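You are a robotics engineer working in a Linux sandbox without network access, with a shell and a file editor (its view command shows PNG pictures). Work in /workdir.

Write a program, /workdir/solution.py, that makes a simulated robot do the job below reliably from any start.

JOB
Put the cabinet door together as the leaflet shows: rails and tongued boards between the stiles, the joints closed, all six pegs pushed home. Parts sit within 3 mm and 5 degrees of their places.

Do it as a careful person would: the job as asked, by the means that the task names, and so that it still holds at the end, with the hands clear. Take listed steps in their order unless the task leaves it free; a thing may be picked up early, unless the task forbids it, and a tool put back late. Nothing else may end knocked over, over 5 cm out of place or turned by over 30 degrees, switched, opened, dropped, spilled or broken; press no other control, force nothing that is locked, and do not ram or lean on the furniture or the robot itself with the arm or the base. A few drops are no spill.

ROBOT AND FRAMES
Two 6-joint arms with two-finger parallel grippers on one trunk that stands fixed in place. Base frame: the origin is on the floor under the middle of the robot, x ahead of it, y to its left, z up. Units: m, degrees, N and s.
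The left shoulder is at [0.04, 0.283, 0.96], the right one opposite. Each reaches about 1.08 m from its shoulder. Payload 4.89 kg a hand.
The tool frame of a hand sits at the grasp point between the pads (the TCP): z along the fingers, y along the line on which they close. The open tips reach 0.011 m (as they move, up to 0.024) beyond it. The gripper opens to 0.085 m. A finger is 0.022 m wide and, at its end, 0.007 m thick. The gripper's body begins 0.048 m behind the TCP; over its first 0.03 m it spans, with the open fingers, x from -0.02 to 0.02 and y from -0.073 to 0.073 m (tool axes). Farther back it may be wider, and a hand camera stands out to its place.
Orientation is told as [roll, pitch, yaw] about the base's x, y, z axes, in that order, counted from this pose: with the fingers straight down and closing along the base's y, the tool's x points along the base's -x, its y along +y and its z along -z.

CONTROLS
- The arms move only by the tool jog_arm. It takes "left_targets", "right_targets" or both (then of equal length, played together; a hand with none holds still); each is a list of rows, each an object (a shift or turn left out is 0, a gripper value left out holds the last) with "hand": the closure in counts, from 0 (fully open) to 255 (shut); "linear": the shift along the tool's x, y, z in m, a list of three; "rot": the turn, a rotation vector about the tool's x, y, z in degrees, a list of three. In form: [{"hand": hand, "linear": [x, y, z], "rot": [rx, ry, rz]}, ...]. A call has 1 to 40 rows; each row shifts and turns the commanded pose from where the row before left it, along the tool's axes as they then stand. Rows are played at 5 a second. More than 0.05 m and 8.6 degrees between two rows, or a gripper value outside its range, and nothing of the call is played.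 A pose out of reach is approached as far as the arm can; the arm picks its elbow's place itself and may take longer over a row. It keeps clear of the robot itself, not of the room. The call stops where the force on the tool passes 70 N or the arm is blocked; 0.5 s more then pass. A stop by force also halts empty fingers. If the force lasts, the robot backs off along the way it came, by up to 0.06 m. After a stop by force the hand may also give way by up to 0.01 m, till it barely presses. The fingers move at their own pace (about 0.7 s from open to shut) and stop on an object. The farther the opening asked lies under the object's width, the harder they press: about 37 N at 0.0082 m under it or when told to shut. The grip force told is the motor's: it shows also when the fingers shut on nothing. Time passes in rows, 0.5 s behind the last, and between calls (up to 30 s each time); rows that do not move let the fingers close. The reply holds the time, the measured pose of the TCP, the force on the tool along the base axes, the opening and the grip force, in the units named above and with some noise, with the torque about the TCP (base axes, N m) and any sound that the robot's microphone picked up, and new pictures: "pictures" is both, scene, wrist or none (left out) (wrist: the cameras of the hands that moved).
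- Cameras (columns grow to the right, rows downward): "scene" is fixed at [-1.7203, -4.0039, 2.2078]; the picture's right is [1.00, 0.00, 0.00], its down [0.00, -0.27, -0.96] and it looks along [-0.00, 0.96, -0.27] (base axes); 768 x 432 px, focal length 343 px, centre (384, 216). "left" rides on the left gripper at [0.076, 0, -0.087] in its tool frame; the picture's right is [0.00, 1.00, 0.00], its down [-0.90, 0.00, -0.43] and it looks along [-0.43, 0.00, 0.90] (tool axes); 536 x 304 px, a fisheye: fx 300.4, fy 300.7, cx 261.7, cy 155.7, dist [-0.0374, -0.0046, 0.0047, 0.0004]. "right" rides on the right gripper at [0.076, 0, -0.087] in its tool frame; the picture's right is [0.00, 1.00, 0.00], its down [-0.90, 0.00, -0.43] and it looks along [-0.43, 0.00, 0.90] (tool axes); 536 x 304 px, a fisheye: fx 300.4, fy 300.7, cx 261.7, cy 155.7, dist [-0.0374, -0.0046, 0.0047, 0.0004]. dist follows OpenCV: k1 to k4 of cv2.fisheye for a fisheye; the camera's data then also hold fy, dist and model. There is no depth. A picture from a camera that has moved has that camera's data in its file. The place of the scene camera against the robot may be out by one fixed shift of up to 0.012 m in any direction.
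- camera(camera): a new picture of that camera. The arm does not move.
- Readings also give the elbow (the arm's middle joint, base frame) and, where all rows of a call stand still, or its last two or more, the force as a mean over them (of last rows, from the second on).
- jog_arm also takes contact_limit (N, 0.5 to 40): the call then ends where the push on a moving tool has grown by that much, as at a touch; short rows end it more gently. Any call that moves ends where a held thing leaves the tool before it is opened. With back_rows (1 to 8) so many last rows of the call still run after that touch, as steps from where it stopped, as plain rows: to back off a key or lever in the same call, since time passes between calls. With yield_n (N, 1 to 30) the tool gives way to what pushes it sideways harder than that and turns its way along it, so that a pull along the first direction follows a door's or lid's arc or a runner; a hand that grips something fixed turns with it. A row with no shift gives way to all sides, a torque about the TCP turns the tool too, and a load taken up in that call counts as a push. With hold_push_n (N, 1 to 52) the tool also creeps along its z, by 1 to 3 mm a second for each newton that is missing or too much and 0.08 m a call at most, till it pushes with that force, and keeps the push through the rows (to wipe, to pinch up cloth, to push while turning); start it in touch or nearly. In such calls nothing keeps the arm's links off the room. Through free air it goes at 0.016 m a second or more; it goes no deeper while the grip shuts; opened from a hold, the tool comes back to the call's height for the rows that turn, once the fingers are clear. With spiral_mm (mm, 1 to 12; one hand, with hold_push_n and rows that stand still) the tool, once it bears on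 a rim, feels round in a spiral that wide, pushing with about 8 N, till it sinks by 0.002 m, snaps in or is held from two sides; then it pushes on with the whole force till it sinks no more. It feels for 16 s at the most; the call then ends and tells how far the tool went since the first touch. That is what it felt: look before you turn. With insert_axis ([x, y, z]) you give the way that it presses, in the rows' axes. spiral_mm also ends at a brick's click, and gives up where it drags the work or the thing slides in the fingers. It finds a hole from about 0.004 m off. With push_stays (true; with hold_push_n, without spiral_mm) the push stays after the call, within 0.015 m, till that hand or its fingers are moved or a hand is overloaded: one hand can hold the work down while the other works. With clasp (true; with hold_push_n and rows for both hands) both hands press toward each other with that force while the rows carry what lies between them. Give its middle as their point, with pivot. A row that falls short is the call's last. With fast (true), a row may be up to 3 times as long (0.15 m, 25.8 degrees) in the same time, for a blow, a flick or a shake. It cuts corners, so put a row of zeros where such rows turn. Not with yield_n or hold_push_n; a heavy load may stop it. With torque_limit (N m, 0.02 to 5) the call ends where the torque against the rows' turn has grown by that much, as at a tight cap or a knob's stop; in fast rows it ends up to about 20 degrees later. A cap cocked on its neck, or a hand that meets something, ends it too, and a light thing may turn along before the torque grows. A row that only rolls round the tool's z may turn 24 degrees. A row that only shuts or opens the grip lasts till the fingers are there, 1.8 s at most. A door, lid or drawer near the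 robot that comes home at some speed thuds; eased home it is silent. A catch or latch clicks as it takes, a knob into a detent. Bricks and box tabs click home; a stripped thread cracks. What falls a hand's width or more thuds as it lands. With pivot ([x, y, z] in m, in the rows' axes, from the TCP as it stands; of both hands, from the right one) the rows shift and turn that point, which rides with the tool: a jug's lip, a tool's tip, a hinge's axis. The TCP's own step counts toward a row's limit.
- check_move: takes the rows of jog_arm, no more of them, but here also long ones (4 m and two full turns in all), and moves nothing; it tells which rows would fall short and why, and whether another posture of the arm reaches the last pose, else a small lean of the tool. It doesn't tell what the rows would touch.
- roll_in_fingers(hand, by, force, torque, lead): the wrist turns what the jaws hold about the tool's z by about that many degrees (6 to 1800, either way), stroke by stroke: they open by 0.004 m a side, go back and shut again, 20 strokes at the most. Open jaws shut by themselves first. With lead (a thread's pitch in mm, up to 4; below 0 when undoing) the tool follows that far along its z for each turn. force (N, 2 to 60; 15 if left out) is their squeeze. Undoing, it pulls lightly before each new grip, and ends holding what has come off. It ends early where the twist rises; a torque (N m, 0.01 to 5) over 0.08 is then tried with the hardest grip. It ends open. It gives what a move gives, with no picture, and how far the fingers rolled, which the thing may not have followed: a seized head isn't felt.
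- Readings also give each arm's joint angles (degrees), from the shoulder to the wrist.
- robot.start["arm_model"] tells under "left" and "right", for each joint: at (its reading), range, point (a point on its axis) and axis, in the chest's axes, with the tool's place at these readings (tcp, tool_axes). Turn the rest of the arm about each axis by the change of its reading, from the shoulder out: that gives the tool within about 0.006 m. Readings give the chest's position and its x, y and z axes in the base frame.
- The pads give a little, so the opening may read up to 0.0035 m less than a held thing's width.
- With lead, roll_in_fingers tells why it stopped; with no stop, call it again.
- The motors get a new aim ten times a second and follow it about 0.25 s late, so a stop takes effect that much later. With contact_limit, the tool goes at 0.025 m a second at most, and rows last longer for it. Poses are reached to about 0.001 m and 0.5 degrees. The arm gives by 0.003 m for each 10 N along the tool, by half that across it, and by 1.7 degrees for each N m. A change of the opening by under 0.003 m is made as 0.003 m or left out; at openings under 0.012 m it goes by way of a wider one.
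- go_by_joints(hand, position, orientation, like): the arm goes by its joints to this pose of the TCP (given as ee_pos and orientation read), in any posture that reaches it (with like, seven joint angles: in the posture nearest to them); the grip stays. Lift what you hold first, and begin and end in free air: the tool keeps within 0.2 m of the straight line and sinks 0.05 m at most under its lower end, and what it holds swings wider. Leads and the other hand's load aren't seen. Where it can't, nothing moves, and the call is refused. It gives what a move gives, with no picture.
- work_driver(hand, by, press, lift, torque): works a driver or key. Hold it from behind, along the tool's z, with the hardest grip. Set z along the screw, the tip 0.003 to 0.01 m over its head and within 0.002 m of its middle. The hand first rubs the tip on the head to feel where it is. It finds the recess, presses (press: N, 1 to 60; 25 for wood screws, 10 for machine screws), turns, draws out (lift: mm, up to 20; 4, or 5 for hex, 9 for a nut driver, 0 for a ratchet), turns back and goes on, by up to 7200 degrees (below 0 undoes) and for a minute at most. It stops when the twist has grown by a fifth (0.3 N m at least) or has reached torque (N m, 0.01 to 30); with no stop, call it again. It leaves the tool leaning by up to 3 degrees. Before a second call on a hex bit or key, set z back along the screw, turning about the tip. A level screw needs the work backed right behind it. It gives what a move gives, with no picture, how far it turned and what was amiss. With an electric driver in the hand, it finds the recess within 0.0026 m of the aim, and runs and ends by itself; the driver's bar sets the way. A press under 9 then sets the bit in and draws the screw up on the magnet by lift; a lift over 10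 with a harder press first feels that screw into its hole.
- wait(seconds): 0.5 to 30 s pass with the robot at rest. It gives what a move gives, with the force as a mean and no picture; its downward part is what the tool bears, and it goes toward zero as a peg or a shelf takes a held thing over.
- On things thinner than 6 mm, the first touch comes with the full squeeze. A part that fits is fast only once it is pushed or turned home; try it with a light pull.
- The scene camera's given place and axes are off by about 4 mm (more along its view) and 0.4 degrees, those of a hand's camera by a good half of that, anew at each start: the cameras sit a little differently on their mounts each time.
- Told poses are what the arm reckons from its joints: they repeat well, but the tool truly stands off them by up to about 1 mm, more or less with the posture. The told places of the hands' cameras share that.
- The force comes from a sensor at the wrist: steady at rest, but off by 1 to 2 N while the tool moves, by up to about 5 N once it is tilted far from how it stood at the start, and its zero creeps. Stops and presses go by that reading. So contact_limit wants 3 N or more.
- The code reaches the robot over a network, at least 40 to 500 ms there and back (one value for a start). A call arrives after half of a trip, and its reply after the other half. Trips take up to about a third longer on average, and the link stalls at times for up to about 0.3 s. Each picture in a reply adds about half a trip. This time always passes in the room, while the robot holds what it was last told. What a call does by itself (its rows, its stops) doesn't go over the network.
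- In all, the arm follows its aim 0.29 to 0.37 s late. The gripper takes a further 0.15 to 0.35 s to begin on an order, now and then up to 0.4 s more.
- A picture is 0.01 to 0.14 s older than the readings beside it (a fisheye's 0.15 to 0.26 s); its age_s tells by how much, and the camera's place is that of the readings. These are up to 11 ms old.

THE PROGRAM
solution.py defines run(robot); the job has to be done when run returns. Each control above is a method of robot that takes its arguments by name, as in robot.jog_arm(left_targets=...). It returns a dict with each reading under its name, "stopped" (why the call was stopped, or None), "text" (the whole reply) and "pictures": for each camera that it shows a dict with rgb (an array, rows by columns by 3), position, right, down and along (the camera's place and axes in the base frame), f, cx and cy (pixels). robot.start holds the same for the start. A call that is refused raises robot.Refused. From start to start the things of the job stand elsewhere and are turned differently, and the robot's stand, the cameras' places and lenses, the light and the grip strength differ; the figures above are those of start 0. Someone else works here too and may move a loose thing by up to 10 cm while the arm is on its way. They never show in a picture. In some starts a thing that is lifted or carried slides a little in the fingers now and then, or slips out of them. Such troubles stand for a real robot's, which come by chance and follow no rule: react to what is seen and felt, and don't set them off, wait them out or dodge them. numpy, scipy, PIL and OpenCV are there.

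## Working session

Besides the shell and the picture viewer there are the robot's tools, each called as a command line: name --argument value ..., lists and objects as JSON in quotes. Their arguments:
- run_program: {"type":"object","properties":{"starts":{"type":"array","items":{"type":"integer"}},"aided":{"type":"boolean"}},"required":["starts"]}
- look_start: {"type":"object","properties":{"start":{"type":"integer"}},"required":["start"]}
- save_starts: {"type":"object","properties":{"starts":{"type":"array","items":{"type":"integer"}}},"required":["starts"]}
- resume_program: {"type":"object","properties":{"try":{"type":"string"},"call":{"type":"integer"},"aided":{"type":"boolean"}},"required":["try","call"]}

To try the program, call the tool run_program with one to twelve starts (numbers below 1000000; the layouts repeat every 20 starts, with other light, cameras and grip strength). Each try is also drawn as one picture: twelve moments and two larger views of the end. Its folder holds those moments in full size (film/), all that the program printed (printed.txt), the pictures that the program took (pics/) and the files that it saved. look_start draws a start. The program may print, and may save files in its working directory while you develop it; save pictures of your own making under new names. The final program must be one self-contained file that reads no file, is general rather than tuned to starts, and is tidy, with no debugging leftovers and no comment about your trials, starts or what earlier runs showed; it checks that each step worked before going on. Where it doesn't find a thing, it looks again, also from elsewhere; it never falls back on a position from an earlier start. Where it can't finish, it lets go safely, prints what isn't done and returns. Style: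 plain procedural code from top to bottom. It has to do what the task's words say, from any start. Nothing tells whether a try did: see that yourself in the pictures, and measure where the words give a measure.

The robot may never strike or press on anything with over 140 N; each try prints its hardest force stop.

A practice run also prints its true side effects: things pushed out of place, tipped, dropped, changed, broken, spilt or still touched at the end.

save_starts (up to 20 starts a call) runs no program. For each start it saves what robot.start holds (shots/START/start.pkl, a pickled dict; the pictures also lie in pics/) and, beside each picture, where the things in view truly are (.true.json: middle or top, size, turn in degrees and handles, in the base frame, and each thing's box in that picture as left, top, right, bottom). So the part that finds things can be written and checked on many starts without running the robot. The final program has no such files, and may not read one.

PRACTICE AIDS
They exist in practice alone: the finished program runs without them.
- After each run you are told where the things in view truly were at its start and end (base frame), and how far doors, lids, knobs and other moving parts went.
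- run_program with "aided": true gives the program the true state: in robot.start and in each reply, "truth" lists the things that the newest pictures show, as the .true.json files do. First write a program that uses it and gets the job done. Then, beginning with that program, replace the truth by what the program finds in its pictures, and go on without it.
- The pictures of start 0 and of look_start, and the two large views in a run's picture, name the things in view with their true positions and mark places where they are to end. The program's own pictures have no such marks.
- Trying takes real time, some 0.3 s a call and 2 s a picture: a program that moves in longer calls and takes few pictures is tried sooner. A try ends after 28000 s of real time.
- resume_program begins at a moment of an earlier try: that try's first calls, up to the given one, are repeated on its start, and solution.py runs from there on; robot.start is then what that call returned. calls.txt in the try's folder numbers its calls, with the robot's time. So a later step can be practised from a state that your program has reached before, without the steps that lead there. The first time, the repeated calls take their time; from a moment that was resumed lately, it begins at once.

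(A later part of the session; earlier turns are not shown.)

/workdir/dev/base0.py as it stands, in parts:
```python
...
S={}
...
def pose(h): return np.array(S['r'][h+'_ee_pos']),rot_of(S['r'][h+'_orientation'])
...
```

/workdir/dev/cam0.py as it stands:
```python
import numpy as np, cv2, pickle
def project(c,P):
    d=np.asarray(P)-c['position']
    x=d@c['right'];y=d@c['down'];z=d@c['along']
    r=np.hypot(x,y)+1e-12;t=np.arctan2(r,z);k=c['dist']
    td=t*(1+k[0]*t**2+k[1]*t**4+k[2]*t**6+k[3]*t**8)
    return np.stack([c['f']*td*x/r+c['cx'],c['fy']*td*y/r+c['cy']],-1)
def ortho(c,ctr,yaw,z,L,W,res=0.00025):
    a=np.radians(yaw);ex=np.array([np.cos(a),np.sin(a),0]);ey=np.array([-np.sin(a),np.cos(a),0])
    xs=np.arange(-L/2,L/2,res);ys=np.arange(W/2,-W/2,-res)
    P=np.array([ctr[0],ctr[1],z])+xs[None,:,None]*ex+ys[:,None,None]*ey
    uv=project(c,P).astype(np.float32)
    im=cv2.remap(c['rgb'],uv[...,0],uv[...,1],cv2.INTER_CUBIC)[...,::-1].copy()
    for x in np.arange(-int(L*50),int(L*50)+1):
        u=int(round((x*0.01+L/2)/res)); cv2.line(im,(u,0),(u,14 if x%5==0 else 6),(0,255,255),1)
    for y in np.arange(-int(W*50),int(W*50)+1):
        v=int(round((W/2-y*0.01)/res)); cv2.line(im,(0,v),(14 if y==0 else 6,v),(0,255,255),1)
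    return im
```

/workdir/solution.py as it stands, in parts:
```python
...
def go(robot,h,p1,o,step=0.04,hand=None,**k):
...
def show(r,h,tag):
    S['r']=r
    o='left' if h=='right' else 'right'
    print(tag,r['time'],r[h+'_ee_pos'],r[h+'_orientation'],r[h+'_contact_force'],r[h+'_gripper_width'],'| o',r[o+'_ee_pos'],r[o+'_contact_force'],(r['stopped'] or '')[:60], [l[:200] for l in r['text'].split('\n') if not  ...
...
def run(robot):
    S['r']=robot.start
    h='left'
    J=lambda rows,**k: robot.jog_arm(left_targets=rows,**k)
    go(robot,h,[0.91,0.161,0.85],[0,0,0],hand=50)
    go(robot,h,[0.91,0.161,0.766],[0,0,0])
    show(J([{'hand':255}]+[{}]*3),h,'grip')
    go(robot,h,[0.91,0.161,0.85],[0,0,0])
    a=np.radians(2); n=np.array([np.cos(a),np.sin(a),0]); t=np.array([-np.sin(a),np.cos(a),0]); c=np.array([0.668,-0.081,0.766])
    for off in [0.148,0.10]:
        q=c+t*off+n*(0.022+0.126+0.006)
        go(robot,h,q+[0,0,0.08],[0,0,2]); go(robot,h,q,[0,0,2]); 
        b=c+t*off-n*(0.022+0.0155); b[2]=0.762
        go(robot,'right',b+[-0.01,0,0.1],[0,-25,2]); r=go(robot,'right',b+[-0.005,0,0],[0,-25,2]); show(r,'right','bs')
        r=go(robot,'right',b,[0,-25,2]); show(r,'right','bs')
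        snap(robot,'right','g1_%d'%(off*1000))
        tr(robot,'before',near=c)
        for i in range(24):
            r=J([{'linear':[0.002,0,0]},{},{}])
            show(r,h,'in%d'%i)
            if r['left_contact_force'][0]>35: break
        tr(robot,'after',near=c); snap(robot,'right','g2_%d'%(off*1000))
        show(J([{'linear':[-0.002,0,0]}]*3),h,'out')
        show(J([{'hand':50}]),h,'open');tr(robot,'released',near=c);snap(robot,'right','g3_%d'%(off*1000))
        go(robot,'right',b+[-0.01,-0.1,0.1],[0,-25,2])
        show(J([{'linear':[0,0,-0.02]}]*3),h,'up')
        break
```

run_program --starts '[10]' --aided true

```text
start 10: the program ran to its end; ended at 64 s after 43 calls; force stops 0; side effects: none; picture: runs/006_start10/film.png
truly, at the start (base frame, m): plain door stile middle [0.873, -0.038, 0.751], turned -122.0 degrees; knobbed door stile middle [0.668, -0.081, 0.764], turned -88.0 degrees; door rail middle [0.874, 0.161, 0.751], turned -90.0 degrees; door rail middle [0.925, 0.241, 0.751], turned -89.0 degrees; door rail middle [0.905, 0.345, 0.751], turned -102.0 degrees; tongued board middle [0.752, -0.317, 0.749], turned -97.0 degrees; tongued board middle [0.756, -0.443, 0.749], turned -91.0 degrees; tongued board middle [0.977, -0.295, 0.749], turned -57.0 degrees; tongued board middle [0.921, -0.45, 0.749], turned -95.0 degrees; door peg middle [0.722, 0.369, 0.768], turned -97.0 degrees; door peg middle [0.717, 0.331, 0.768], turned -97.0 degrees; door peg middle [0.712, 0.293, 0.768], turned -97.0 degrees; door peg middle [0.708, 0.256, 0.768], turned -97.0 degrees; door peg middle [0.703, 0.218, 0.768], turned -97.0 degrees; door peg middle [0.698, 0.18, 0.768], turned -97.0 degrees; peg block middle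 [0.71, 0.275, 0.75], turned -97.0 degrees
truly, at the end (base frame, m): plain door stile middle [0.918, -0.003, 0.751], turned -111.0 degrees; knobbed door stile middle [0.724, -0.052, 0.764], turned -52.0 degrees; door rail middle [0.741, 0.074, 0.751], turned -91.0 degrees; door rail middle [0.925, 0.241, 0.751], turned -89.0 degrees; door rail middle [0.905, 0.345, 0.751], turned -102.0 degrees; tongued board middle [0.752, -0.317, 0.749], turned -97.0 degrees; tongued board middle [0.756, -0.443, 0.749], turned -91.0 degrees; tongued board middle [0.977, -0.295, 0.749], turned -57.0 degrees; tongued board middle [0.921, -0.45, 0.749], turned -95.0 degrees; door peg middle [0.722, 0.369, 0.768], turned -97.0 degrees; door peg middle [0.717, 0.331, 0.768], turned -97.0 degrees; door peg middle [0.712, 0.293, 0.768], turned -97.0 degrees; door peg middle [0.708, 0.256, 0.768], turned -97.0 degrees; door peg middle [0.703, 0.218, 0.768], turned -97.0 degrees; door peg middle [0.698, 0.18, 0.768], turned -97.0 degrees; peg block middle [0.71, 0.275, 0.75], turned -97.0 degrees
 -1.4, -0.9]  []
in10 34.5 [0.7961, 0.0726, 0.766] [0.3, -0.2, 1.4] [4.4, 2.3, -0.4] 0.0439 | o [0.6235, 0.0642, 0.7615] [-6.4, -1.4, -0.9]  []
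in11 36.0 [0.7946, 0.0722, 0.7661] [0.3, -0.2, 1.3] [3.8, 3.1, -0.4] 0.0439 | o [0.6234, 0.064, 0.7615] [-6.9, -2.0, -0.9]  []
in12 37.5 [0.7919, 0.0721, 0.7661] [0.4, -0.2, 1.2] [3.8, 3.8, -0.9] 0.0439 | o [0.6237, 0.0637, 0.7614] [-6.5, -2.2, -0.6]  []
in13 39.1 [0.7898, 0.0722, 0.7662] [0.4, -0.3, 1.1] [4.5, 3.5, -1.1] 0.0439 | o [0.6238, 0.0636, 0.7614] [-6.6, -2.8, -0.8]  []
in14 40.6 [0.7882, 0.0719, 0.7659] [0.4, -0.2, 1.2] [6.3, 3.6, -0.9] 0.0439 | o [0.6234, 0.0635, 0.7613] [-7.8, -3.2, -0.6]  []
in15 42.1 [0.7871, 0.0722, 0.7665] [0.4, -0.4, 1.1] [6.2, 3.7, -1.3] 0.0439 | o [0.6229, 0.0638, 0.7611] [-8.9, -3.3, -0.6]  []
in16 43.7 [0.785, 0.0723, 0.7663] [0.4, -0.3, 1.1] [5.9, 4.7, -1.5] 0.0439 | o [0.623, 0.0637, 0.7611] [-8.5, -3.7, -0.8]  []
in17 45.2 [0.7826, 0.0726, 0.7662] [0.4, -0.3, 1.0] [5.6, 4.5, -1.7] 0.0439 | o [0.623, 0.0637, 0.7611] [-8.5, -3.7, -0.8]  []
in18 46.8 [0.7818, 0.0728, 0.7665] [0.4, -0.4, 1.2] [7.8, 6.2, -1.4] 0.0439 | o [0.6227, 0.0634, 0.7611] [-9.9, -4.7, -0.1]  []
in19 48.3 [0.78, 0.0731, 0.7669] [0.4, -0.6, 1.2] [10.0, 6.3, -1.4] 0.0439 | o [0.6215, 0.0633, 0.7614] [-12.6, -4.9, 0.2]  []
in20 49.8 [0.779, 0.0732, 0.7673] [0.4, -0.7, 1.3] [12.2, 5.9, -1.4] 0.0439 | o [0.6211, 0.0632, 0.7613] [-14.6, -5.2, 0.5]  []
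in21 51.3 [0.7776, 0.0731, 0.767] [0.4, -0.8, 1.2] [14.3, 6.7, -1.1] 0.0439 | o [0.6206, 0.0631, 0.761] [-16.7, -6.0, 0.9]  []
in22 52.9 [0.7753, 0.0736, 0.7669] [0.5, -0.7, 1.2] [14.5, 7.1, -2.1] 0.0444 | o [0.6204, 0.063, 0.7609] [-16.9, -6.4, 0.6]  []
in23 54.6 [0.7726, 0.073, 0.767] [0.5, -0.6, 0.8] [11.0, 7.1, -0.8] 0.0444 | o [0.6217, 0.0629, 0.7611] [-13.5, -6.3, -0.1]  []
after [('knobbe', [0.719, -0.054, 0.764], -53.0, 0), ('door r', [0.736, 0.074, 0.752], -91.0, 1)]
out 56.9 [0.7751, 0.0726, 0.7661] [0.5, 0.0, 0.7] [2.2, 5.8, -1.1] 0.0444 | o [0.6245, 0.0631, 0.7612] [-4.0, -3.6, -1.3]  []
open 59.5 [0.7758, 0.0729, 0.7661] [0.5, -0.1, 0.6] [-0.8, 0.2, 0.3] 0.0684 | o [0.6249, 0.0652, 0.7622] [-1.7, 1.9, -1.3]  []
released [('knobbe', [0.724, -0.052, 0.764], -53.0, 0), ('door r', [0.741, 0.074, 0.751], -91.0, 0)]
right -> [ 0.6154 -0.0344  0.862 ] got [0.6154, -0.0348, 0.8615] [0.1, -25.0, 2.0] [-1.5, 1.7, -1.8] 0.0852 None 62.0
up 63.6 [0.7747, 0.0703, 0.8263] [0.0, -0.1, 2.1] [-0.9, -0.4, -0.1] 0.0684 | o [0.6154, -0.0344, 0.8615] [-1.3, 1.8, -1.4]  []
```

```bash
cd /workdir; head -32 $(ls -d runs/*_start10 | tail -1)/printed.txt | cut -c1-400
```

```text
left -> [0.91  0.161 0.85 ] got [0.9105, 0.1613, 0.8508] [0.0, 0.1, 0.0] [-1.2, -0.6, 0.0] 0.0684 None 3.0
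left -> [0.91  0.161 0.766] got [0.9105, 0.1613, 0.7652] [-0.1, 0.0, 0.0] [-0.8, 0.0, -0.1] 0.0684 None 4.6
grip 6.7 [0.9106, 0.1612, 0.7655] [-0.1, -0.1, 0.0] [-1.1, 0.2, 0.0] 0.0439 | o [0.706, -0.2241, 0.9904] [-1.0, -0.1, 0.4]  []
left -> [0.91  0.161 0.85 ] got [0.9095, 0.1615, 0.8501] [-0.1, -0.1, 0.0] [-1.3, -0.8, -0.6] 0.0439 None 8.2
left -> [0.8167 0.0723 0.846 ] got [0.8168, 0.0722, 0.8457] [0.1, 0.1, 2.0] [-1.0, 0.0, -0.9] 0.0439 None 10.0
left -> [0.8167 0.0723 0.766 ] got [0.8169, 0.0715, 0.7665] [0.2, 0.0, 1.9] [-0.4, 0.3, -0.8] 0.0439 None 11.3
right -> [0.6154 0.0656 0.862 ] got [0.6163, 0.066, 0.8622] [-0.1, -25.1, 2.1] [-1.3, 1.4, -1.0] 0.0852 None 14.0
right -> [0.6204 0.0656 0.762 ] got [0.6204, 0.0659, 0.7614] [0.0, -25.1, 2.1] [-1.3, 1.5, -1.0] 0.0852 None 15.6
bs 15.6 [0.6204, 0.0659, 0.7614] [0.0, -25.1, 2.1] [-1.3, 1.5, -1.0] 0.0852 | o [0.8172, 0.0719, 0.7663] [-0.7, 0.0, -1.2]  []
right -> [0.6254 0.0656 0.762 ] got [0.6246, 0.0653, 0.762] [0.0, -25.0, 2.1] [-2.2, 1.9, -1.2] 0.0852 None 16.7
bs 16.7 [0.6246, 0.0653, 0.762] [0.0, -25.0, 2.1] [-2.2, 1.9, -1.2] 0.0852 | o [0.8172, 0.0718, 0.7663] [-0.9, 0.0, -0.9]  []
before [('knobbe', [0.668, -0.081, 0.764], -88.0, 0), ('door r', [0.78, 0.071, 0.752], -88.0, 0)]
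in0 19.1 [0.8149, 0.0719, 0.7661] [0.2, 0.0, 1.9] [-0.6, -0.3, -0.9] 0.0439 | o [0.6247, 0.0653, 0.7621] [-2.2, 2.0, -0.8]  []
in1 20.7 [0.8129, 0.0711, 0.7668] [0.2, 0.0, 1.9] [0.0, -1.1, -1.3] 0.0439 | o [0.6247, 0.0653, 0.7621] [-2.2, 2.0, -0.9]  []
in2 22.2 [0.811, 0.0715, 0.7665] [0.2, 0.0, 1.9] [-0.8, 0.1, -1.3] 0.0439 | o [0.6247, 0.0653, 0.7621] [-2.0, 2.1, -0.9]  []
in3 23.7 [0.8088, 0.0714, 0.766] [0.2, 0.0, 1.9] [-0.6, 0.2, -0.9] 0.0439 | o [0.6247, 0.0653, 0.7621] [-2.3, 2.2, -0.8]  []
in4 25.3 [0.8071, 0.0719, 0.7659] [0.2, -0.1, 1.9] [0.6, 0.0, -1.4] 0.0439 | o [0.6246, 0.0653, 0.7621] [-2.6, 1.9, -1.0]  []
in5 26.8 [0.8058, 0.0718, 0.7662] [0.2, -0.2, 2.0] [3.4, -0.3, -1.0] 0.0439 | o [0.6239, 0.0651, 0.762] [-5.7, 1.4, -0.5]  []
in6 28.3 [0.8032, 0.0717, 0.7658] [0.2, -0.1, 1.7] [3.7, 1.4, -0.1] 0.0439 | o [0.6237, 0.0647, 0.7618] [-5.6, 0.1, -1.0]  []
in7 29.8 [0.802, 0.072, 0.7663] [0.3, -0.1, 1.6] [3.4, 1.8, -1.2] 0.0439 | o [0.6237, 0.0646, 0.7618] [-6.0, -0.2, -0.9]  []
in8 31.4 [0.8001, 0.0724, 0.7666] [0.3, -0.3, 1.6] [4.1, 2.2, -1.5] 0.0439 | o [0.6235, 0.0644, 0.7616] [-6.4, -0.6, -1.2]  []
in9 32.9 [0.7981, 0.0719, 0.7661] [0.3, -0.2, 1.4] [4.0, 2.3, -1.5] 0.0439 | o [0.6235, 0.0642, 0.7615] [-6.6, -1.4, -0.9]  []
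in10 34.5 [0.7961, 0.0726, 0.766] [0.3, -0.2, 1.4] [4.4, 2.3, -0.4] 0.0439 | o [0.6235, 0.0642, 0.7615] [-6.4, -1.4, -0.9]  []
in11 36.0 [0.7946, 0.0722, 0.7661] [0.3, -0.2, 1.3] [3.8, 3.1, -0.4] 0.0439 | o [0.6234, 0.064, 0.7615] [-6.9, -2.0, -0.9]  []
in12 37.5 [0.7919, 0.0721, 0.7661] [0.4, -0.2, 1.2] [3.8, 3.8, -0.9] 0.0439 | o [0.6237, 0.0637, 0.7614] [-6.5, -2.2, -0.6]  []
in13 39.1 [0.7898, 0.0722, 0.7662] [0.4, -0.3, 1.1] [4.5, 3.5, -1.1] 0.0439 | o [0.6238, 0.0636, 0.7614] [-6.6, -2.8, -0.8]  []
in14 40.6 [0.7882, 0.0719, 0.7659] [0.4, -0.2, 1.2] [6.3, 3.6, -0.9] 0.0439 | o [0.6234, 0.0635, 0.7613] [-7.8, -3.2, -0.6]  []
in15 42.1 [0.7871, 0.0722, 0.7665] [0.4, -0.4, 1.1] [6.2, 3.7, -1.3] 0.0439 | o [0.6229, 0.0638, 0.7611] [-8.9, -3.3, -0.6]  []
in16 43.7 [0.785, 0.0723, 0.7663] [0.4, -0.3, 1.1] [5.9, 4.7, -1.5] 0.0439 | o [0.623, 0.0637, 0.7611] [-8.5, -3.7, -0.8]  []
in17 45.2 [0.7826, 0.0726, 0.7662] [0.4, -0.3, 1.0] [5.6, 4.5, -1.7] 0.0439 | o [0.623, 0.0637, 0.7611] [-8.5, -3.7, -0.8]  []
in18 46.8 [0.7818, 0.0728, 0.7665] [0.4, -0.4, 1.2] [7.8, 6.2, -1.4] 0.0439 | o [0.6227, 0.0634, 0.7611] [-9.9, -4.7, -0.1]  []
in19 48.3 [0.78, 0.0731, 0.7669] [0.4, -0.6, 1.2] [10.0, 6.3, -1.4] 0.0439 | o [0.6215, 0.0633, 0.7614] [-12.6, -4.9, 0.2]  []
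```

```bash
cd /workdir; python3 - <<'E'
s=open('solution.py').read()
s=s.replace("b=c+t*off-n*(0.022+0.0155); b[2]=0.762","b=c+t*off-n*(0.022+0.0215); b[2]=0.774")
s=s.replace("go(robot,'right',b+[-0.01,0,0.1],[0,-25,2]);","go(robot,'right',b+[-0.01,0,0.1],[0,-25,2],hand=160);")
s=s.replace("        show(J([{'linear':[-0.002,0,0]}]*3),h,'out')\n","        show(J([{'linear':[-0.002,0,0]}]*3),h,'out')\n")
open('solution.py','w').write(s)
E
```

```text
(no output)
```

run_program --starts '[10]' --aided true

```text
start 10: the program ran to its end; ended at 63 s after 43 calls; force stops 0; side effects: none; picture: runs/007_start10/film.png
truly, at the start (base frame, m): plain door stile middle [0.873, -0.038, 0.751], turned -122.0 degrees; knobbed door stile middle [0.668, -0.081, 0.764], turned -88.0 degrees; door rail middle [0.874, 0.161, 0.751], turned -90.0 degrees; door rail middle [0.925, 0.241, 0.751], turned -89.0 degrees; door rail middle [0.905, 0.345, 0.751], turned -102.0 degrees; tongued board middle [0.752, -0.317, 0.749], turned -97.0 degrees; tongued board middle [0.756, -0.443, 0.749], turned -91.0 degrees; tongued board middle [0.977, -0.295, 0.749], turned -57.0 degrees; tongued board middle [0.921, -0.45, 0.749], turned -95.0 degrees; door peg middle [0.722, 0.369, 0.768], turned -97.0 degrees; door peg middle [0.717, 0.331, 0.768], turned -97.0 degrees; door peg middle [0.712, 0.293, 0.768], turned -97.0 degrees; door peg middle [0.708, 0.256, 0.768], turned -97.0 degrees; door peg middle [0.703, 0.218, 0.768], turned -97.0 degrees; door peg middle [0.698, 0.18, 0.768], turned -97.0 degrees; peg block middle [0.71, 0.275, 0.75], turned -97.0 degrees
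truly, at the end (base frame, m): plain door stile middle [0.873, -0.038, 0.751], turned -122.0 degrees; knobbed door stile middle [0.665, -0.081, 0.764], turned -89.0 degrees; door rail middle [0.744, 0.069, 0.751], turned -88.0 degrees; door rail middle [0.925, 0.241, 0.751], turned -89.0 degrees; door rail middle [0.905, 0.345, 0.751], turned -102.0 degrees; tongued board middle [0.752, -0.317, 0.749], turned -97.0 degrees; tongued board middle [0.756, -0.443, 0.749], turned -91.0 degrees; tongued board middle [0.977, -0.295, 0.749], turned -57.0 degrees; tongued board middle [0.921, -0.45, 0.749], turned -95.0 degrees; door peg middle [0.722, 0.369, 0.768], turned -97.0 degrees; door peg middle [0.717, 0.331, 0.768], turned -97.0 degrees; door peg middle [0.712, 0.293, 0.768], turned -97.0 degrees; door peg middle [0.708, 0.256, 0.768], turned -97.0 degrees; door peg middle [0.703, 0.218, 0.768], turned -97.0 degrees; door peg middle [0.698, 0.18, 0.768], turned -97.0 degrees; peg block middle [0.71, 0.275, 0.75], turned -97.0 degrees
, -1.5]  []
in10 34.9 [0.7965, 0.072, 0.7674] [0.1, -0.5, 2.1] [7.6, 1.1, -1.0] 0.0439 | o [0.6175, 0.0656, 0.7739] [-9.4, 0.0, -1.0]  []
in11 36.4 [0.796, 0.072, 0.7673] [0.0, -0.6, 2.2] [9.8, 0.9, -1.0] 0.0439 | o [0.6171, 0.0656, 0.7736] [-10.9, -0.1, -1.0]  []
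in12 38.0 [0.795, 0.0723, 0.7675] [0.0, -0.7, 2.3] [12.7, 1.5, -0.9] 0.0439 | o [0.6163, 0.0659, 0.7738] [-12.9, 0.5, -0.7]  []
in13 39.6 [0.7936, 0.0722, 0.7676] [0.0, -0.7, 2.4] [16.2, 1.2, -0.6] 0.0439 | o [0.6151, 0.0657, 0.7736] [-16.0, -0.1, -0.1]  []
in14 41.2 [0.7923, 0.0723, 0.7678] [0.0, -0.9, 2.5] [18.8, 0.9, -0.9] 0.0439 | o [0.6144, 0.0656, 0.7735] [-18.8, 0.2, 0.6]  []
in15 42.7 [0.791, 0.0726, 0.7679] [0.0, -1.1, 2.5] [20.1, 1.2, -1.2] 0.0439 | o [0.6139, 0.0656, 0.7735] [-20.0, 0.1, 0.6]  []
in16 44.3 [0.7863, 0.072, 0.7673] [0.1, -0.8, 2.2] [13.1, 1.4, -0.7] 0.0439 | o [0.6155, 0.0657, 0.7736] [-15.0, 0.5, -1.2]  []
in17 45.8 [0.7838, 0.071, 0.7676] [0.1, -0.8, 2.0] [12.5, 1.3, -0.9] 0.0439 | o [0.6158, 0.0657, 0.7735] [-15.1, 0.6, -0.8]  []
in18 47.3 [0.7823, 0.0713, 0.768] [0.1, -0.9, 2.1] [12.5, 1.0, -1.6] 0.0439 | o [0.6157, 0.0657, 0.7735] [-15.3, 0.7, -0.8]  []
in19 48.9 [0.7802, 0.0712, 0.7672] [0.0, -0.7, 2.1] [13.2, 0.6, -1.2] 0.0439 | o [0.6157, 0.0657, 0.7735] [-15.2, 0.8, -0.9]  []
in20 50.4 [0.778, 0.0711, 0.7675] [0.1, -0.7, 2.1] [13.0, 0.7, -1.2] 0.0439 | o [0.6157, 0.0657, 0.7735] [-15.1, 0.4, -1.1]  []
in21 51.9 [0.7761, 0.0711, 0.7675] [0.1, -0.7, 2.1] [13.1, 0.5, -1.0] 0.0439 | o [0.6157, 0.0657, 0.7735] [-15.1, 0.4, -0.9]  []
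in22 53.5 [0.7743, 0.0709, 0.7675] [0.0, -0.8, 2.1] [13.0, 0.1, -0.6] 0.0439 | o [0.6157, 0.0657, 0.7735] [-15.3, 0.6, -0.9]  []
in23 55.0 [0.7726, 0.0708, 0.7678] [0.0, -0.9, 2.1] [15.0, 0.2, -1.3] 0.0439 | o [0.6154, 0.0657, 0.7735] [-16.2, 0.2, -0.4]  []
after [('knobbe', [0.661, -0.081, 0.764], -88.0, 0), ('door r', [0.739, 0.07, 0.752], -88.0, 1)]
out 57.3 [0.7756, 0.0705, 0.7667] [0.0, -0.2, 2.0] [5.9, 0.2, -0.5] 0.0439 | o [0.618, 0.0658, 0.7736] [-8.4, 1.7, -1.3]  []
open 58.9 [0.7744, 0.0704, 0.7663] [0.1, 0.3, 2.0] [-0.1, 0.5, -0.6] 0.0684 | o [0.6199, 0.0657, 0.7737] [-1.8, 1.3, -1.3]  []
released [('knobbe', [0.665, -0.081, 0.764], -89.0, 0), ('door r', [0.744, 0.069, 0.751], -88.0, 0)]
right -> [ 0.6094 -0.0346  0.874 ] got [0.6093, -0.0349, 0.8734] [0.1, -25.0, 2.0] [-1.4, 1.6, -1.7] 0.0319 None 61.5
up 63.0 [0.7743, 0.0707, 0.8256] [0.1, 0.2, 2.0] [-0.8, 0.1, -0.4] 0.0684 | o [0.6093, -0.0347, 0.8739] [-1.0, 1.3, -1.6]  []
```

```bash
cd /workdir; sed -n 9,26p $(ls -d runs/*_start10 | tail -1)/printed.txt | cut -c1-400
```

```text
bs 15.9 [0.6141, 0.0647, 0.775] [0.0, -25.0, 2.0] [-1.2, 0.9, -1.2] 0.0319 | o [0.8164, 0.0726, 0.7663] [-1.9, 0.9, 2.0]  []
right -> [0.6194 0.0654 0.774 ] got [0.6201, 0.0655, 0.7741] [0.0, -25.0, 2.0] [-1.2, 0.9, -1.4] 0.0319 None 17.0
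bs 17.0 [0.6201, 0.0655, 0.7741] [0.0, -25.0, 2.0] [-1.2, 0.9, -1.4] 0.0319 | o [0.8163, 0.0726, 0.7663] [-1.1, 0.7, 1.3]  []
before [('knobbe', [0.668, -0.081, 0.764], -88.0, 0), ('door r', [0.78, 0.071, 0.751], -88.0, 0)]
in0 19.3 [0.8145, 0.0729, 0.7662] [0.1, 0.0, 2.0] [-1.0, 0.3, 0.2] 0.0439 | o [0.62, 0.0654, 0.7739] [-1.2, 0.9, -1.3]  []
in1 20.9 [0.8124, 0.0718, 0.7664] [0.1, 0.0, 2.0] [-0.6, -0.5, 0.4] 0.0439 | o [0.62, 0.0654, 0.7739] [-1.4, 1.1, -1.3]  []
in2 22.5 [0.8103, 0.0722, 0.7663] [0.1, 0.0, 2.0] [-0.4, -0.1, 0.4] 0.0439 | o [0.62, 0.0654, 0.7739] [-1.4, 1.0, -1.4]  []
in3 24.1 [0.8087, 0.0723, 0.7662] [0.1, 0.0, 2.0] [0.3, 0.4, 0.2] 0.0439 | o [0.62, 0.0654, 0.7739] [-1.1, 1.0, -1.5]  []
in4 25.6 [0.8067, 0.0725, 0.7665] [0.1, 0.0, 2.0] [0.2, 0.1, -0.3] 0.0439 | o [0.62, 0.0654, 0.7739] [-1.3, 1.0, -1.4]  []
in5 27.1 [0.8045, 0.0716, 0.7663] [0.1, 0.0, 2.0] [-0.6, 0.6, 0.3] 0.0439 | o [0.62, 0.0654, 0.7739] [-1.2, 1.1, -1.5]  []
in6 28.6 [0.8025, 0.0718, 0.7662] [0.1, 0.0, 2.0] [0.3, 0.8, -0.2] 0.0439 | o [0.62, 0.0654, 0.7739] [-1.3, 0.8, -1.4]  []
in7 30.2 [0.8007, 0.0722, 0.7663] [0.1, 0.0, 2.0] [0.1, -0.2, -0.4] 0.0439 | o [0.62, 0.0654, 0.7739] [-1.0, 1.0, -1.3]  []
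in8 31.7 [0.799, 0.0715, 0.7661] [0.1, -0.1, 2.0] [2.6, 0.1, -0.7] 0.0439 | o [0.6195, 0.0653, 0.7738] [-3.4, 0.5, -1.8]  []
in9 33.3 [0.7979, 0.072, 0.7665] [0.0, -0.2, 2.1] [4.5, 0.1, -0.7] 0.0439 | o [0.619, 0.0655, 0.7738] [-5.9, 0.7, -1.5]  []
in10 34.9 [0.7965, 0.072, 0.7674] [0.1, -0.5, 2.1] [7.6, 1.1, -1.0] 0.0439 | o [0.6175, 0.0656, 0.7739] [-9.4, 0.0, -1.0]  []
in11 36.4 [0.796, 0.072, 0.7673] [0.0, -0.6, 2.2] [9.8, 0.9, -1.0] 0.0439 | o [0.6171, 0.0656, 0.7736] [-10.9, -0.1, -1.0]  []
in12 38.0 [0.795, 0.0723, 0.7675] [0.0, -0.7, 2.3] [12.7, 1.5, -0.9] 0.0439 | o [0.6163, 0.0659, 0.7738] [-12.9, 0.5, -0.7]  []
in13 39.6 [0.7936, 0.0722, 0.7676] [0.0, -0.7, 2.4] [16.2, 1.2, -0.6] 0.0439 | o [0.6151, 0.0657, 0.7736] [-16.0, -0.1, -0.1]  []
```

```bash
cd /workdir; mkdir -p src; cat > dev/kin.py <<'E'
import numpy as np
from scipy.spatial.transform import Rotation as Rot
UP=np.array([0,0,1.])
SIDE={'left':1,'right':-1}
def orient(yaw,lean=(0,0)):
    """yaw deg; lean = horizontal vector (deg) toward which the fingers point"""
    return (Rot.from_rotvec([lean[1],-lean[0],0],degrees=True)*Rot.from_euler('z',yaw,degrees=True)).as_matrix()@np.diag([-1.,1,-1])
def ik(hand,p,R):
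    s=SIDE[hand]; base=np.array([0.06,0.42*s,0.96]); z=R[:,2]
    w=p-0.242*z-base
    r=np.hypot(w[0],w[1])
    phi=np.arctan2(w[1],w[0])+s*np.arcsin(0.134/r)
    e=np.array([np.cos(phi),np.sin(phi),0]); n=np.array([-e[1],e[0],0])
    a5=np.cross(z,n); a5/=np.linalg.norm(a5)
    w1=w-0.1*a5
    d=np.hypot(w1@e,w1[2])
    q6=np.degrees(np.arctan2(a5@R[:,1],-a5@R[:,0]))
    return d,np.degrees(phi),q6,w1[2]+0.96
if __name__=='__main__':
    R0=np.diag([-1.,1,-1])
    ro=lambda o:Rot.from_euler('xyz',o,degrees=True).as_matrix()@R0
    for h,p,o,q in [('left',[0.5164,0.2201,1.02],[0.1,-0.1,0],[8.1,1,0,107.3,108.3,90.1,8.2]),('right',[0.5392,-0.1526,1.0683],[0,0,-0.1],[15.0,6.3,0,94.3,100.7,90,15.1]),('right',[0.6998,-0.0998,1.0001],[0.3,-35.1,-0.3],[19.5,22.7,0,99.6,155.9,100.9,16.4])]:
        print(ik(h,np.array(p),ro(o)),q,np.sqrt(.425**2+.392**2+2*.425*.392*np.cos(np.radians(q[3]))))
    print(orient(0,(30,0))[:,2],orient(0,(0,30))[:,2])
E
python3 dev/kin.py
cat dev/base0.py > solution.py; sed '/__main__/,$d' dev/kin.py >> solution.py; cat >> solution.py <<'E'
def run(robot):
    S['r']=robot.start
    mid=(np.array(robot.start['left_ee_pos'])+robot.start['right_ee_pos'])/2
    a=np.arctan2(mid[1],mid[0]); e=np.array([np.cos(a),np.sin(a),0]); n=np.array([-e[1],e[0],0]); yaw=np.degrees(a)
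    views=[]; truth={}
    def shot(h):
        r=robot.camera(camera=h); c=r['pictures'][h]; c['hand']=h; c['tool']=pose(h); views.append(c)
        for t in (r['truth']['things'] if isinstance(r['truth'],dict) else r['truth']): truth[(t['name'],tuple(t['centre']))]=t
    for h in ['left','right']:
        s=SIDE[h]
        for d,l,lean in [(0.66,0.12,-12),(0.74,0.12,10),(0.74,0.36,10),(0.66,0.36,-12)]:
            if h=='left' and l==0.12: l=0.2
            p=e*d+n*l*s+UP*1.1; R=orient(yaw,e[:2]*lean)
            while ik(h,p,R)[0]>0.79: p=p-0.02*(p-np.array([0.06,0.42*s,1.1]))
            r=go(robot,h,p,R); shot(h)
        if h=='left': go(robot,h,e*0.5+n*0.4+UP*1.1,orient(yaw))
    pickle.dump((views,list(truth.values())),open('survey.pkl','wb'))
E
```

```text
(np.float64(0.48504402325169316), np.float64(-8.109087123890507), np.float64(-8.109090596650299), np.float64(1.2618510943624142)) [8.1, 1, 0, 107.3, 108.3, 90.1, 8.2] 0.48497803244815296
(np.float64(0.5562915453988494), np.float64(15.028262738826312), np.float64(15.128262738826312), np.float64(1.3103)) [15.0, 6.3, 0, 94.3, 100.7, 90, 15.1] 0.5561529360000428
(np.float64(0.5280074465226333), np.float64(19.52051089757385), np.float64(16.413249596125418), np.float64(1.142811171441779)) [19.5, 22.7, 0, 99.6, 155.9, 100.9, 16.4] 0.527940956541728
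[ 0.5        0.        -0.8660254] [ 0.         0.5       -0.8660254]
```

run_program --starts '[0,8,18,5]' --aided true

```text
start 0: the program ran to its end; ended at 18 s after 17 calls; force stops 0; side effects: none; picture: runs/008_start0/film.png
truly, at the start (base frame, m): plain door stile middle [0.88, -0.103, 0.751], turned 120.0 degrees; knobbed door stile middle [0.683, -0.067, 0.764], turned -87.0 degrees; door rail middle [0.935, 0.172, 0.751], turned -89.0 degrees; door rail middle [0.847, 0.244, 0.751], turned -92.0 degrees; door rail middle [0.83, 0.314, 0.751], turned -92.0 degrees; tongued board middle [0.742, -0.325, 0.749], turned -89.0 degrees; tongued board middle [0.753, -0.444, 0.749], turned -91.0 degrees; tongued board middle [0.912, -0.329, 0.749], turned -94.0 degrees; tongued board middle [0.938, -0.42, 0.749], turned -88.0 degrees; door peg middle [0.671, 0.358, 0.768], turned -87.0 degrees; door peg middle [0.673, 0.32, 0.768], turned -87.0 degrees; door peg middle [0.674, 0.282, 0.768], turned -87.0 degrees; door peg middle [0.676, 0.244, 0.768], turned -87.0 degrees; door peg middle [0.678, 0.207, 0.768], turned -87.0 degrees; door peg middle [0.68, 0.169, 0.768], turned -87.0 degrees; peg block middle [0.675, 0.263, 0.75], turned -87.0 degrees
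truly, at the end (base frame, m): plain door stile middle [0.88, -0.103, 0.751], turned 120.0 degrees; knobbed door stile middle [0.683, -0.067, 0.764], turned -87.0 degrees; door rail middle [0.935, 0.172, 0.751], turned -89.0 degrees; door rail middle [0.847, 0.244, 0.751], turned -92.0 degrees; door rail middle [0.83, 0.314, 0.751], turned -92.0 degrees; tongued board middle [0.742, -0.325, 0.749], turned -89.0 degrees; tongued board middle [0.753, -0.444, 0.749], turned -91.0 degrees; tongued board middle [0.912, -0.329, 0.749], turned -94.0 degrees; tongued board middle [0.938, -0.42, 0.749], turned -88.0 degrees; door peg middle [0.671, 0.358, 0.768], turned -87.0 degrees; door peg middle [0.673, 0.32, 0.768], turned -87.0 degrees; door peg middle [0.674, 0.282, 0.768], turned -87.0 degrees; door peg middle [0.676, 0.244, 0.768], turned -87.0 degrees; door peg middle [0.678, 0.207, 0.768], turned -87.0 degrees; door peg middle [0.68, 0.169, 0.768], turned -87.0 degrees; peg block middle [0.675, 0.263, 0.75], turned -87.0 degrees
left -> [0.6459 0.2417 1.1   ] got [0.646, 0.2419, 1.0992] [0.1, 12.2, 3.8] [0.3, 0.3, 0.7] 0.0853 None 1.6
left -> [0.7257 0.2468 1.1   ] got [0.7252, 0.2466, 1.1014] [-0.2, -10.0, 3.7] [-0.6, 0.1, -0.7] 0.0853 None 3.5
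left -> [0.7155 0.4065 1.1   ] got [0.716, 0.4064, 1.1005] [0.0, -10.2, 3.6] [-0.5, -0.1, -0.3] 0.0853 None 5.8
left -> [0.6357 0.4014 1.1   ] got [0.6357, 0.4012, 1.0997] [0.3, 11.7, 3.6] [0.9, -0.1, 0.2] 0.0853 None 7.7
left -> [0.4735 0.4311 1.1   ] got [0.4731, 0.431, 1.1004] [-0.3, 0.2, 3.7] [0.0, 0.0, 0.4] 0.0853 None 9.9
right -> [ 0.6663 -0.0776  1.1   ] got [0.6666, -0.0774, 1.1002] [0.1, 12.0, 3.8] [0.0, 0.0, 0.2] 0.0853 None 11.7
right -> [ 0.7461 -0.0725  1.1   ] got [0.7459, -0.0732, 1.1002] [0.0, -9.8, 3.8] [-0.5, -0.2, 0.2] 0.0853 None 13.6
right -> [ 0.7615 -0.312   1.1   ] got [0.76, -0.3119, 1.1007] [0.2, -10.1, 3.8] [-0.2, 0.0, -0.1] 0.0853 None 16.1
right -> [ 0.6816 -0.3171  1.1   ] got [0.6826, -0.3166, 1.0995] [-0.4, 11.7, 3.2] [0.8, 0.1, 0.5] 0.0853 None 17.9

start 8: the program ran to its end; ended at 20 s after 17 calls; force stops 0; side effects: none; picture: runs/008_start8/film.png
truly, at the start (base frame, m): plain door stile middle [1.014, -0.024, 0.751], turned -78.0 degrees; knobbed door stile middle [0.811, -0.003, 0.764], turned -95.0 degrees; door rail middle [0.924, 0.215, 0.751], turned -91.0 degrees; door rail middle [0.916, 0.285, 0.751], turned -96.0 degrees; door rail middle [0.93, 0.391, 0.751], turned -72.0 degrees; tongued board middle [0.763, -0.246, 0.749], turned -92.0 degrees; tongued board middle [0.856, -0.441, 0.749], turned -96.0 degrees; tongued board middle [0.982, -0.273, 0.749], turned -80.0 degrees; tongued board middle [0.944, -0.356, 0.749], turned -87.0 degrees; door peg middle [0.73, 0.398, 0.768], turned -76.0 degrees; door peg middle [0.739, 0.361, 0.768], turned -76.0 degrees; door peg middle [0.748, 0.324, 0.768], turned -76.0 degrees; door peg middle [0.757, 0.287, 0.768], turned -76.0 degrees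; door peg middle [0.767, 0.25, 0.768], turned -76.0 degrees; door peg middle [0.776, 0.213, 0.768], turned -76.0 degrees; peg block middle [0.753, 0.306, 0.75], turned -76.0 degrees
truly, at the end (base frame, m): plain door stile middle [1.014, -0.024, 0.751], turned -78.0 degrees; knobbed door stile middle [0.811, -0.003, 0.764], turned -95.0 degrees; door rail middle [0.924, 0.215, 0.751], turned -91.0 degrees; door rail middle [0.916, 0.285, 0.751], turned -96.0 degrees; door rail middle [0.93, 0.391, 0.751], turned -72.0 degrees; tongued board middle [0.763, -0.246, 0.749], turned -92.0 degrees; tongued board middle [0.856, -0.441, 0.749], turned -96.0 degrees; tongued board middle [0.982, -0.273, 0.749], turned -80.0 degrees; tongued board middle [0.944, -0.356, 0.749], turned -87.0 degrees; door peg middle [0.73, 0.398, 0.768], turned -76.0 degrees; door peg middle [0.739, 0.361, 0.768], turned -76.0 degrees; door peg middle [0.748, 0.324, 0.768], turned -76.0 degrees; door peg middle [0.757, 0.287, 0.768], turned -76.0 degrees; door peg middle [0.767, 0.25, 0.768], turned -76.0 degrees; door peg middle [0.776, 0.213, 0.768], turned -76.0 degrees
left -> [0.6258 0.2898 1.1   ] got [0.6258, 0.2899, 1.0999] [0.2, 11.8, 8.3] [0.2, -0.6, 0.3] 0.0851 None 1.2
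left -> [0.705  0.3009 1.1   ] got [0.705, 0.3006, 1.1004] [-0.1, -9.7, 7.9] [0.3, 0.0, 0.6] 0.0851 None 3.2
left -> [0.6828 0.4593 1.1   ] got [0.6833, 0.4605, 1.0996] [-0.2, -9.8, 7.9] [0.0, 0.1, 0.3] 0.0851 None 5.7
left -> [0.6036 0.4482 1.1   ] got [0.6034, 0.448, 1.0995] [0.2, 11.5, 7.9] [-0.1, -1.0, 0.7] 0.0851 None 8.0
left -> [0.4396 0.4656 1.1   ] got [0.4393, 0.4647, 1.1002] [-0.1, 0.1, 8.2] [0.0, 0.0, 0.3] 0.0851 None 10.6
right -> [ 0.6703 -0.0271  1.1   ] got [0.6704, -0.0272, 1.1005] [0.1, 12.0, 8.0] [-0.6, 0.2, 0.1] 0.0851 None 12.5
right -> [ 0.7495 -0.016   1.1   ] got [0.7492, -0.0162, 1.1004] [-0.1, -10.0, 7.9] [-0.3, -0.9, 0.4] 0.0851 None 14.6
right -> [ 0.7828 -0.2537  1.1   ] got [0.7835, -0.2536, 1.1] [0.1, -10.2, 7.9] [0.5, -0.9, 0.4] 0.0851 None 17.3
right -> [ 0.7036 -0.2648  1.1   ] got [0.7036, -0.2649, 1.1006] [-0.2, 12.0, 7.9] [0.0, 0.6, 0.5] 0.0851 None 19.4

start 18: the program ran to its end; ended at 15 s after 17 calls; force stops 0; side effects: none; picture: runs/008_start18/film.png
truly, at the start (base frame, m): plain door stile middle [0.729, 0.521, 0.751], turned -32.0 degrees; knobbed door stile middle [0.648, 0.359, 0.764], turned 114.0 degrees; door rail middle [0.559, 0.658, 0.751], turned -44.0 degrees; door rail middle [0.501, 0.711, 0.751], turned -52.0 degrees; door rail middle [0.478, 0.829, 0.751], turned -47.0 degrees; tongued board middle [0.839, 0.215, 0.749], turned -43.0 degrees; tongued board middle [0.884, 0.142, 0.749], turned -34.0 degrees; tongued board middle [1.086, 0.35, 0.749], turned -23.0 degrees; door peg middle [0.337, 0.675, 0.768], turned -60.0 degrees; door peg middle [0.356, 0.642, 0.768], turned -60.0 degrees; door peg middle [0.375, 0.609, 0.768], turned -60.0 degrees; door peg middle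 [0.394, 0.576, 0.768], turned -60.0 degrees; door peg middle [0.414, 0.543, 0.768], turned -60.0 degrees; door peg middle [0.433, 0.511, 0.768], turned -60.0 degrees; peg block middle [0.385, 0.593, 0.75], turned -60.0 degrees
truly, at the end (base frame, m): plain door stile middle [0.729, 0.521, 0.751], turned -32.0 degrees; knobbed door stile middle [0.648, 0.359, 0.764], turned 114.0 degrees; door rail middle [0.559, 0.658, 0.751], turned -44.0 degrees; door rail middle [0.501, 0.711, 0.751], turned -52.0 degrees; door rail middle [0.478, 0.829, 0.751], turned -47.0 degrees; tongued board middle [0.839, 0.215, 0.749], turned -43.0 degrees; tongued board middle [0.884, 0.142, 0.749], turned -34.0 degrees; tongued board middle [0.98, 0.387, 0.749], turned -39.0 degrees; tongued board middle [1.086, 0.35, 0.749], turned -23.0 degrees; door peg middle [0.337, 0.675, 0.768], turned -60.0 degrees; door peg middle [0.356, 0.642, 0.768], turned -60.0 degrees; door peg middle [0.375, 0.609, 0.768], turned -60.0 degrees; door peg middle [0.394, 0.576, 0.768], turned -60.0 degrees; door peg middle [0.414, 0.543, 0.768], turned -60.0 degrees; door peg middle [0.433, 0.511, 0.768], turned -60.0 degrees
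left -> [0.2922 0.6247 1.1   ] got [0.2918, 0.6243, 1.1005] [0.2, 12.0, 48.3] [0.5, 0.1, 0.7] 0.0851 None 2.1
left -> [0.3457 0.6842 1.1   ] got [0.3465, 0.684, 1.1002] [-0.2, -9.8, 47.9] [0.2, -0.3, -0.1] 0.0851 None 3.5
left -> [0.2266 0.7911 1.1   ] got [0.2259, 0.7911, 1.0998] [-0.1, -9.9, 48.2] [0.3, -0.4, 0.3] 0.0851 None 5.3
left -> [0.1732 0.7316 1.1   ] got [0.1735, 0.7318, 1.1001] [0.1, 11.6, 48.1] [1.1, -0.2, 0.6] 0.0851 None 6.7
left -> [0.0365 0.6393 1.1   ] got [0.0374, 0.6399, 1.099] [0.0, 0.1, 47.9] [0.5, -0.5, 0.5] 0.0851 None 8.6
right -> [0.4217 0.2189 1.1   ] got [0.4414, 0.1942, 1.0875] [-0.7, 10.3, 40.8] [-0.8, 0.6, -0.5] 0.0851 None 10.7
right -> [0.4879 0.3075 1.1   ] got [0.4416, 0.1941, 1.0874] [-0.6, 10.3, 40.7] [-0.8, 0.9, -0.5] 0.0851 None 11.8
right -> [0.6455 0.1886 1.1   ] got [0.6455, 0.1891, 1.1007] [0.0, -9.9, 48.3] [-0.5, 0.0, -0.8] 0.0851 None 13.8
right -> [0.5692 0.1061 1.1   ] got [0.5698, 0.106, 1.0994] [0.0, 11.7, 48.2] [-1.2, 0.5, -0.4] 0.0851 None 15.2

start 5: the program ran to its end; ended at 17 s after 17 calls; force stops 0; side effects: none; picture: runs/008_start5/film.png
truly, at the start (base frame, m): plain door stile middle [0.919, -0.062, 0.751], turned -94.0 degrees; knobbed door stile middle [0.782, -0.102, 0.764], turned 99.0 degrees; door rail middle [0.848, 0.163, 0.751], turned -94.0 degrees; door rail middle [0.829, 0.243, 0.751], turned -93.0 degrees; door rail middle [0.975, 0.38, 0.751], turned -83.0 degrees; tongued board middle [0.724, -0.332, 0.749], turned -81.0 degrees; tongued board middle [0.735, -0.457, 0.749], turned -77.0 degrees; tongued board middle [1.018, -0.308, 0.749], turned -107.0 degrees; tongued board middle [0.971, -0.446, 0.749], turned -91.0 degrees; door peg middle [0.666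, 0.364, 0.768], turned -85.0 degrees; door peg middle [0.669, 0.326, 0.768], turned -85.0 degrees; door peg middle [0.673, 0.288, 0.768], turned -85.0 degrees; door peg middle [0.676, 0.251, 0.768], turned -85.0 degrees; door peg middle [0.68, 0.213, 0.768], turned -85.0 degrees; door peg middle [0.683, 0.175, 0.768], turned -85.0 degrees; peg block middle [0.674, 0.27, 0.75], turned -85.0 degrees
truly, at the end (base frame, m): plain door stile middle [0.919, -0.062, 0.751], turned -94.0 degrees; knobbed door stile middle [0.782, -0.102, 0.764], turned 99.0 degrees; door rail middle [0.848, 0.163, 0.751], turned -94.0 degrees; door rail middle [0.829, 0.243, 0.751], turned -93.0 degrees; door rail middle [0.975, 0.38, 0.751], turned -83.0 degrees; tongued board middle [0.724, -0.332, 0.749], turned -81.0 degrees; tongued board middle [0.735, -0.457, 0.749], turned -77.0 degrees; tongued board middle [1.018, -0.308, 0.749], turned -107.0 degrees; tongued board middle [0.971, -0.446, 0.749], turned -91.0 degrees; door peg middle [0.666, 0.364, 0.768], turned -85.0 degrees; door peg middle [0.669, 0.326, 0.768], turned -85.0 degrees; door peg middle [0.673, 0.288, 0.768], turned -85.0 degrees; door peg middle [0.676, 0.251, 0.768], turned -85.0 degrees; door peg middle [0.68, 0.213, 0.768], turned -85.0 degrees; door peg middle [0.683, 0.175, 0.768], turned -85.0 degrees; peg block middle [0.674, 0.27, 0.75], turned -85.0 degrees
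left -> [0.661  0.1968 1.1   ] got [0.6603, 0.1966, 1.0998] [-0.1, 11.9, -0.5] [0.5, 0.5, 0.1] 0.0852 None 1.3
left -> [0.741  0.1964 1.1   ] got [0.7415, 0.1973, 1.1011] [0.3, -9.8, 0.0] [-1.0, -0.9, -0.3] 0.0852 None 3.1
left -> [0.7418 0.3564 1.1   ] got [0.7417, 0.3566, 1.0991] [-0.5, -10.0, -0.1] [-0.4, -1.5, -0.2] 0.0852 None 4.8
left -> [0.6618 0.3568 1.1   ] got [0.6624, 0.3567, 1.0998] [0.2, 11.6, -0.6] [0.7, 0.8, 0.2] 0.0852 None 6.4
left -> [0.502  0.3975 1.1   ] got [0.5015, 0.3974, 1.0992] [0.0, 0.4, -0.2] [0.2, -0.2, 0.1] 0.0852 None 8.3
right -> [ 0.6594 -0.1232  1.1   ] got [0.6587, -0.1235, 1.1002] [-0.2, 12.1, 0.0] [-0.4, -0.6, 0.8] 0.0852 None 10.1
right -> [ 0.7394 -0.1236  1.1   ] got [0.7398, -0.1238, 1.1001] [0.0, -10.0, -0.5] [0.0, 0.4, -0.3] 0.0852 None 11.8
right -> [ 0.7382 -0.3636  1.1   ] got [0.7385, -0.3629, 1.0996] [0.2, -10.1, -0.5] [0.0, 0.7, 0.0] 0.0852 None 14.8
right -> [ 0.6582 -0.3632  1.1   ] got [0.6583, -0.3629, 1.1004] [-0.1, 11.8, -0.2] [0.6, -0.3, 0.4] 0.0852 None 16.4
```

```bash
cd /workdir; ls runs
```

```text
002_start1
003_start0
004_start0
005_start10
006_start10
007_start10
008_start0
008_start18
008_start5
008_start8
```

```bash
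cd /workdir; cat > dev/mosaic0.py <<'E'
import sys; sys.path.insert(0,'dev')
from cam0 import *
def mosaic(views,z=0.74,res=0.002):
    xs=np.arange(1.35,0.15,-res); ys=np.arange(1.1,-0.8,-res)
    P=np.stack(np.broadcast_arrays(xs[:,None],ys[None,:],z),-1)
    best=np.full(P.shape[:2],-1.); out=np.zeros(P.shape,np.uint8)
    for c in views:
        uv=project(c,P).astype(np.float32)
        m=np.ones((304,536),np.uint8); m[192:,20:175]=0; m[192:,350:510]=0
        ok=cv2.remap(m,uv[...,0],uv[...,1],cv2.INTER_NEAREST)>0
        d=P-c['position']; w=np.abs(d[...,2])/np.linalg.norm(d,axis=-1)*ok
        im=cv2.remap(c['rgb'],uv[...,0],uv[...,1],cv2.INTER_LINEAR)
        s=(w>best)&ok; out[s]=im[s]; best[s]=w[s]
    out=out[...,::-1].copy()
    for x in np.arange(0.2,1.35,0.1):
        v=int(round((1.35-x)/res)); cv2.line(out,(0,v),(8,v),(0,255,255)); cv2.putText(out,'%.1f'%x,(10,v+4),0,0.4,(0,255,255))
    for y in np.arange(-0.7,1.1,0.1):
        u=int(round((1.1-y)/res)); cv2.line(out,(u,0),(u,8),(0,255,255)); cv2.putText(out,'%.1f'%y,(u-10,20),0,0.35,(0,255,255))
    return out
ims=[mosaic(pickle.load(open(f'runs/008_start{s}/survey.pkl','rb'))[0]) for s in (0,8,18,5)]
cv2.imwrite('dev/m.png',np.vstack([np.hstack(ims[:2]),np.hstack(ims[2:])]))
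E
python3 dev/mosaic0.py
```

```text
(no output)
```

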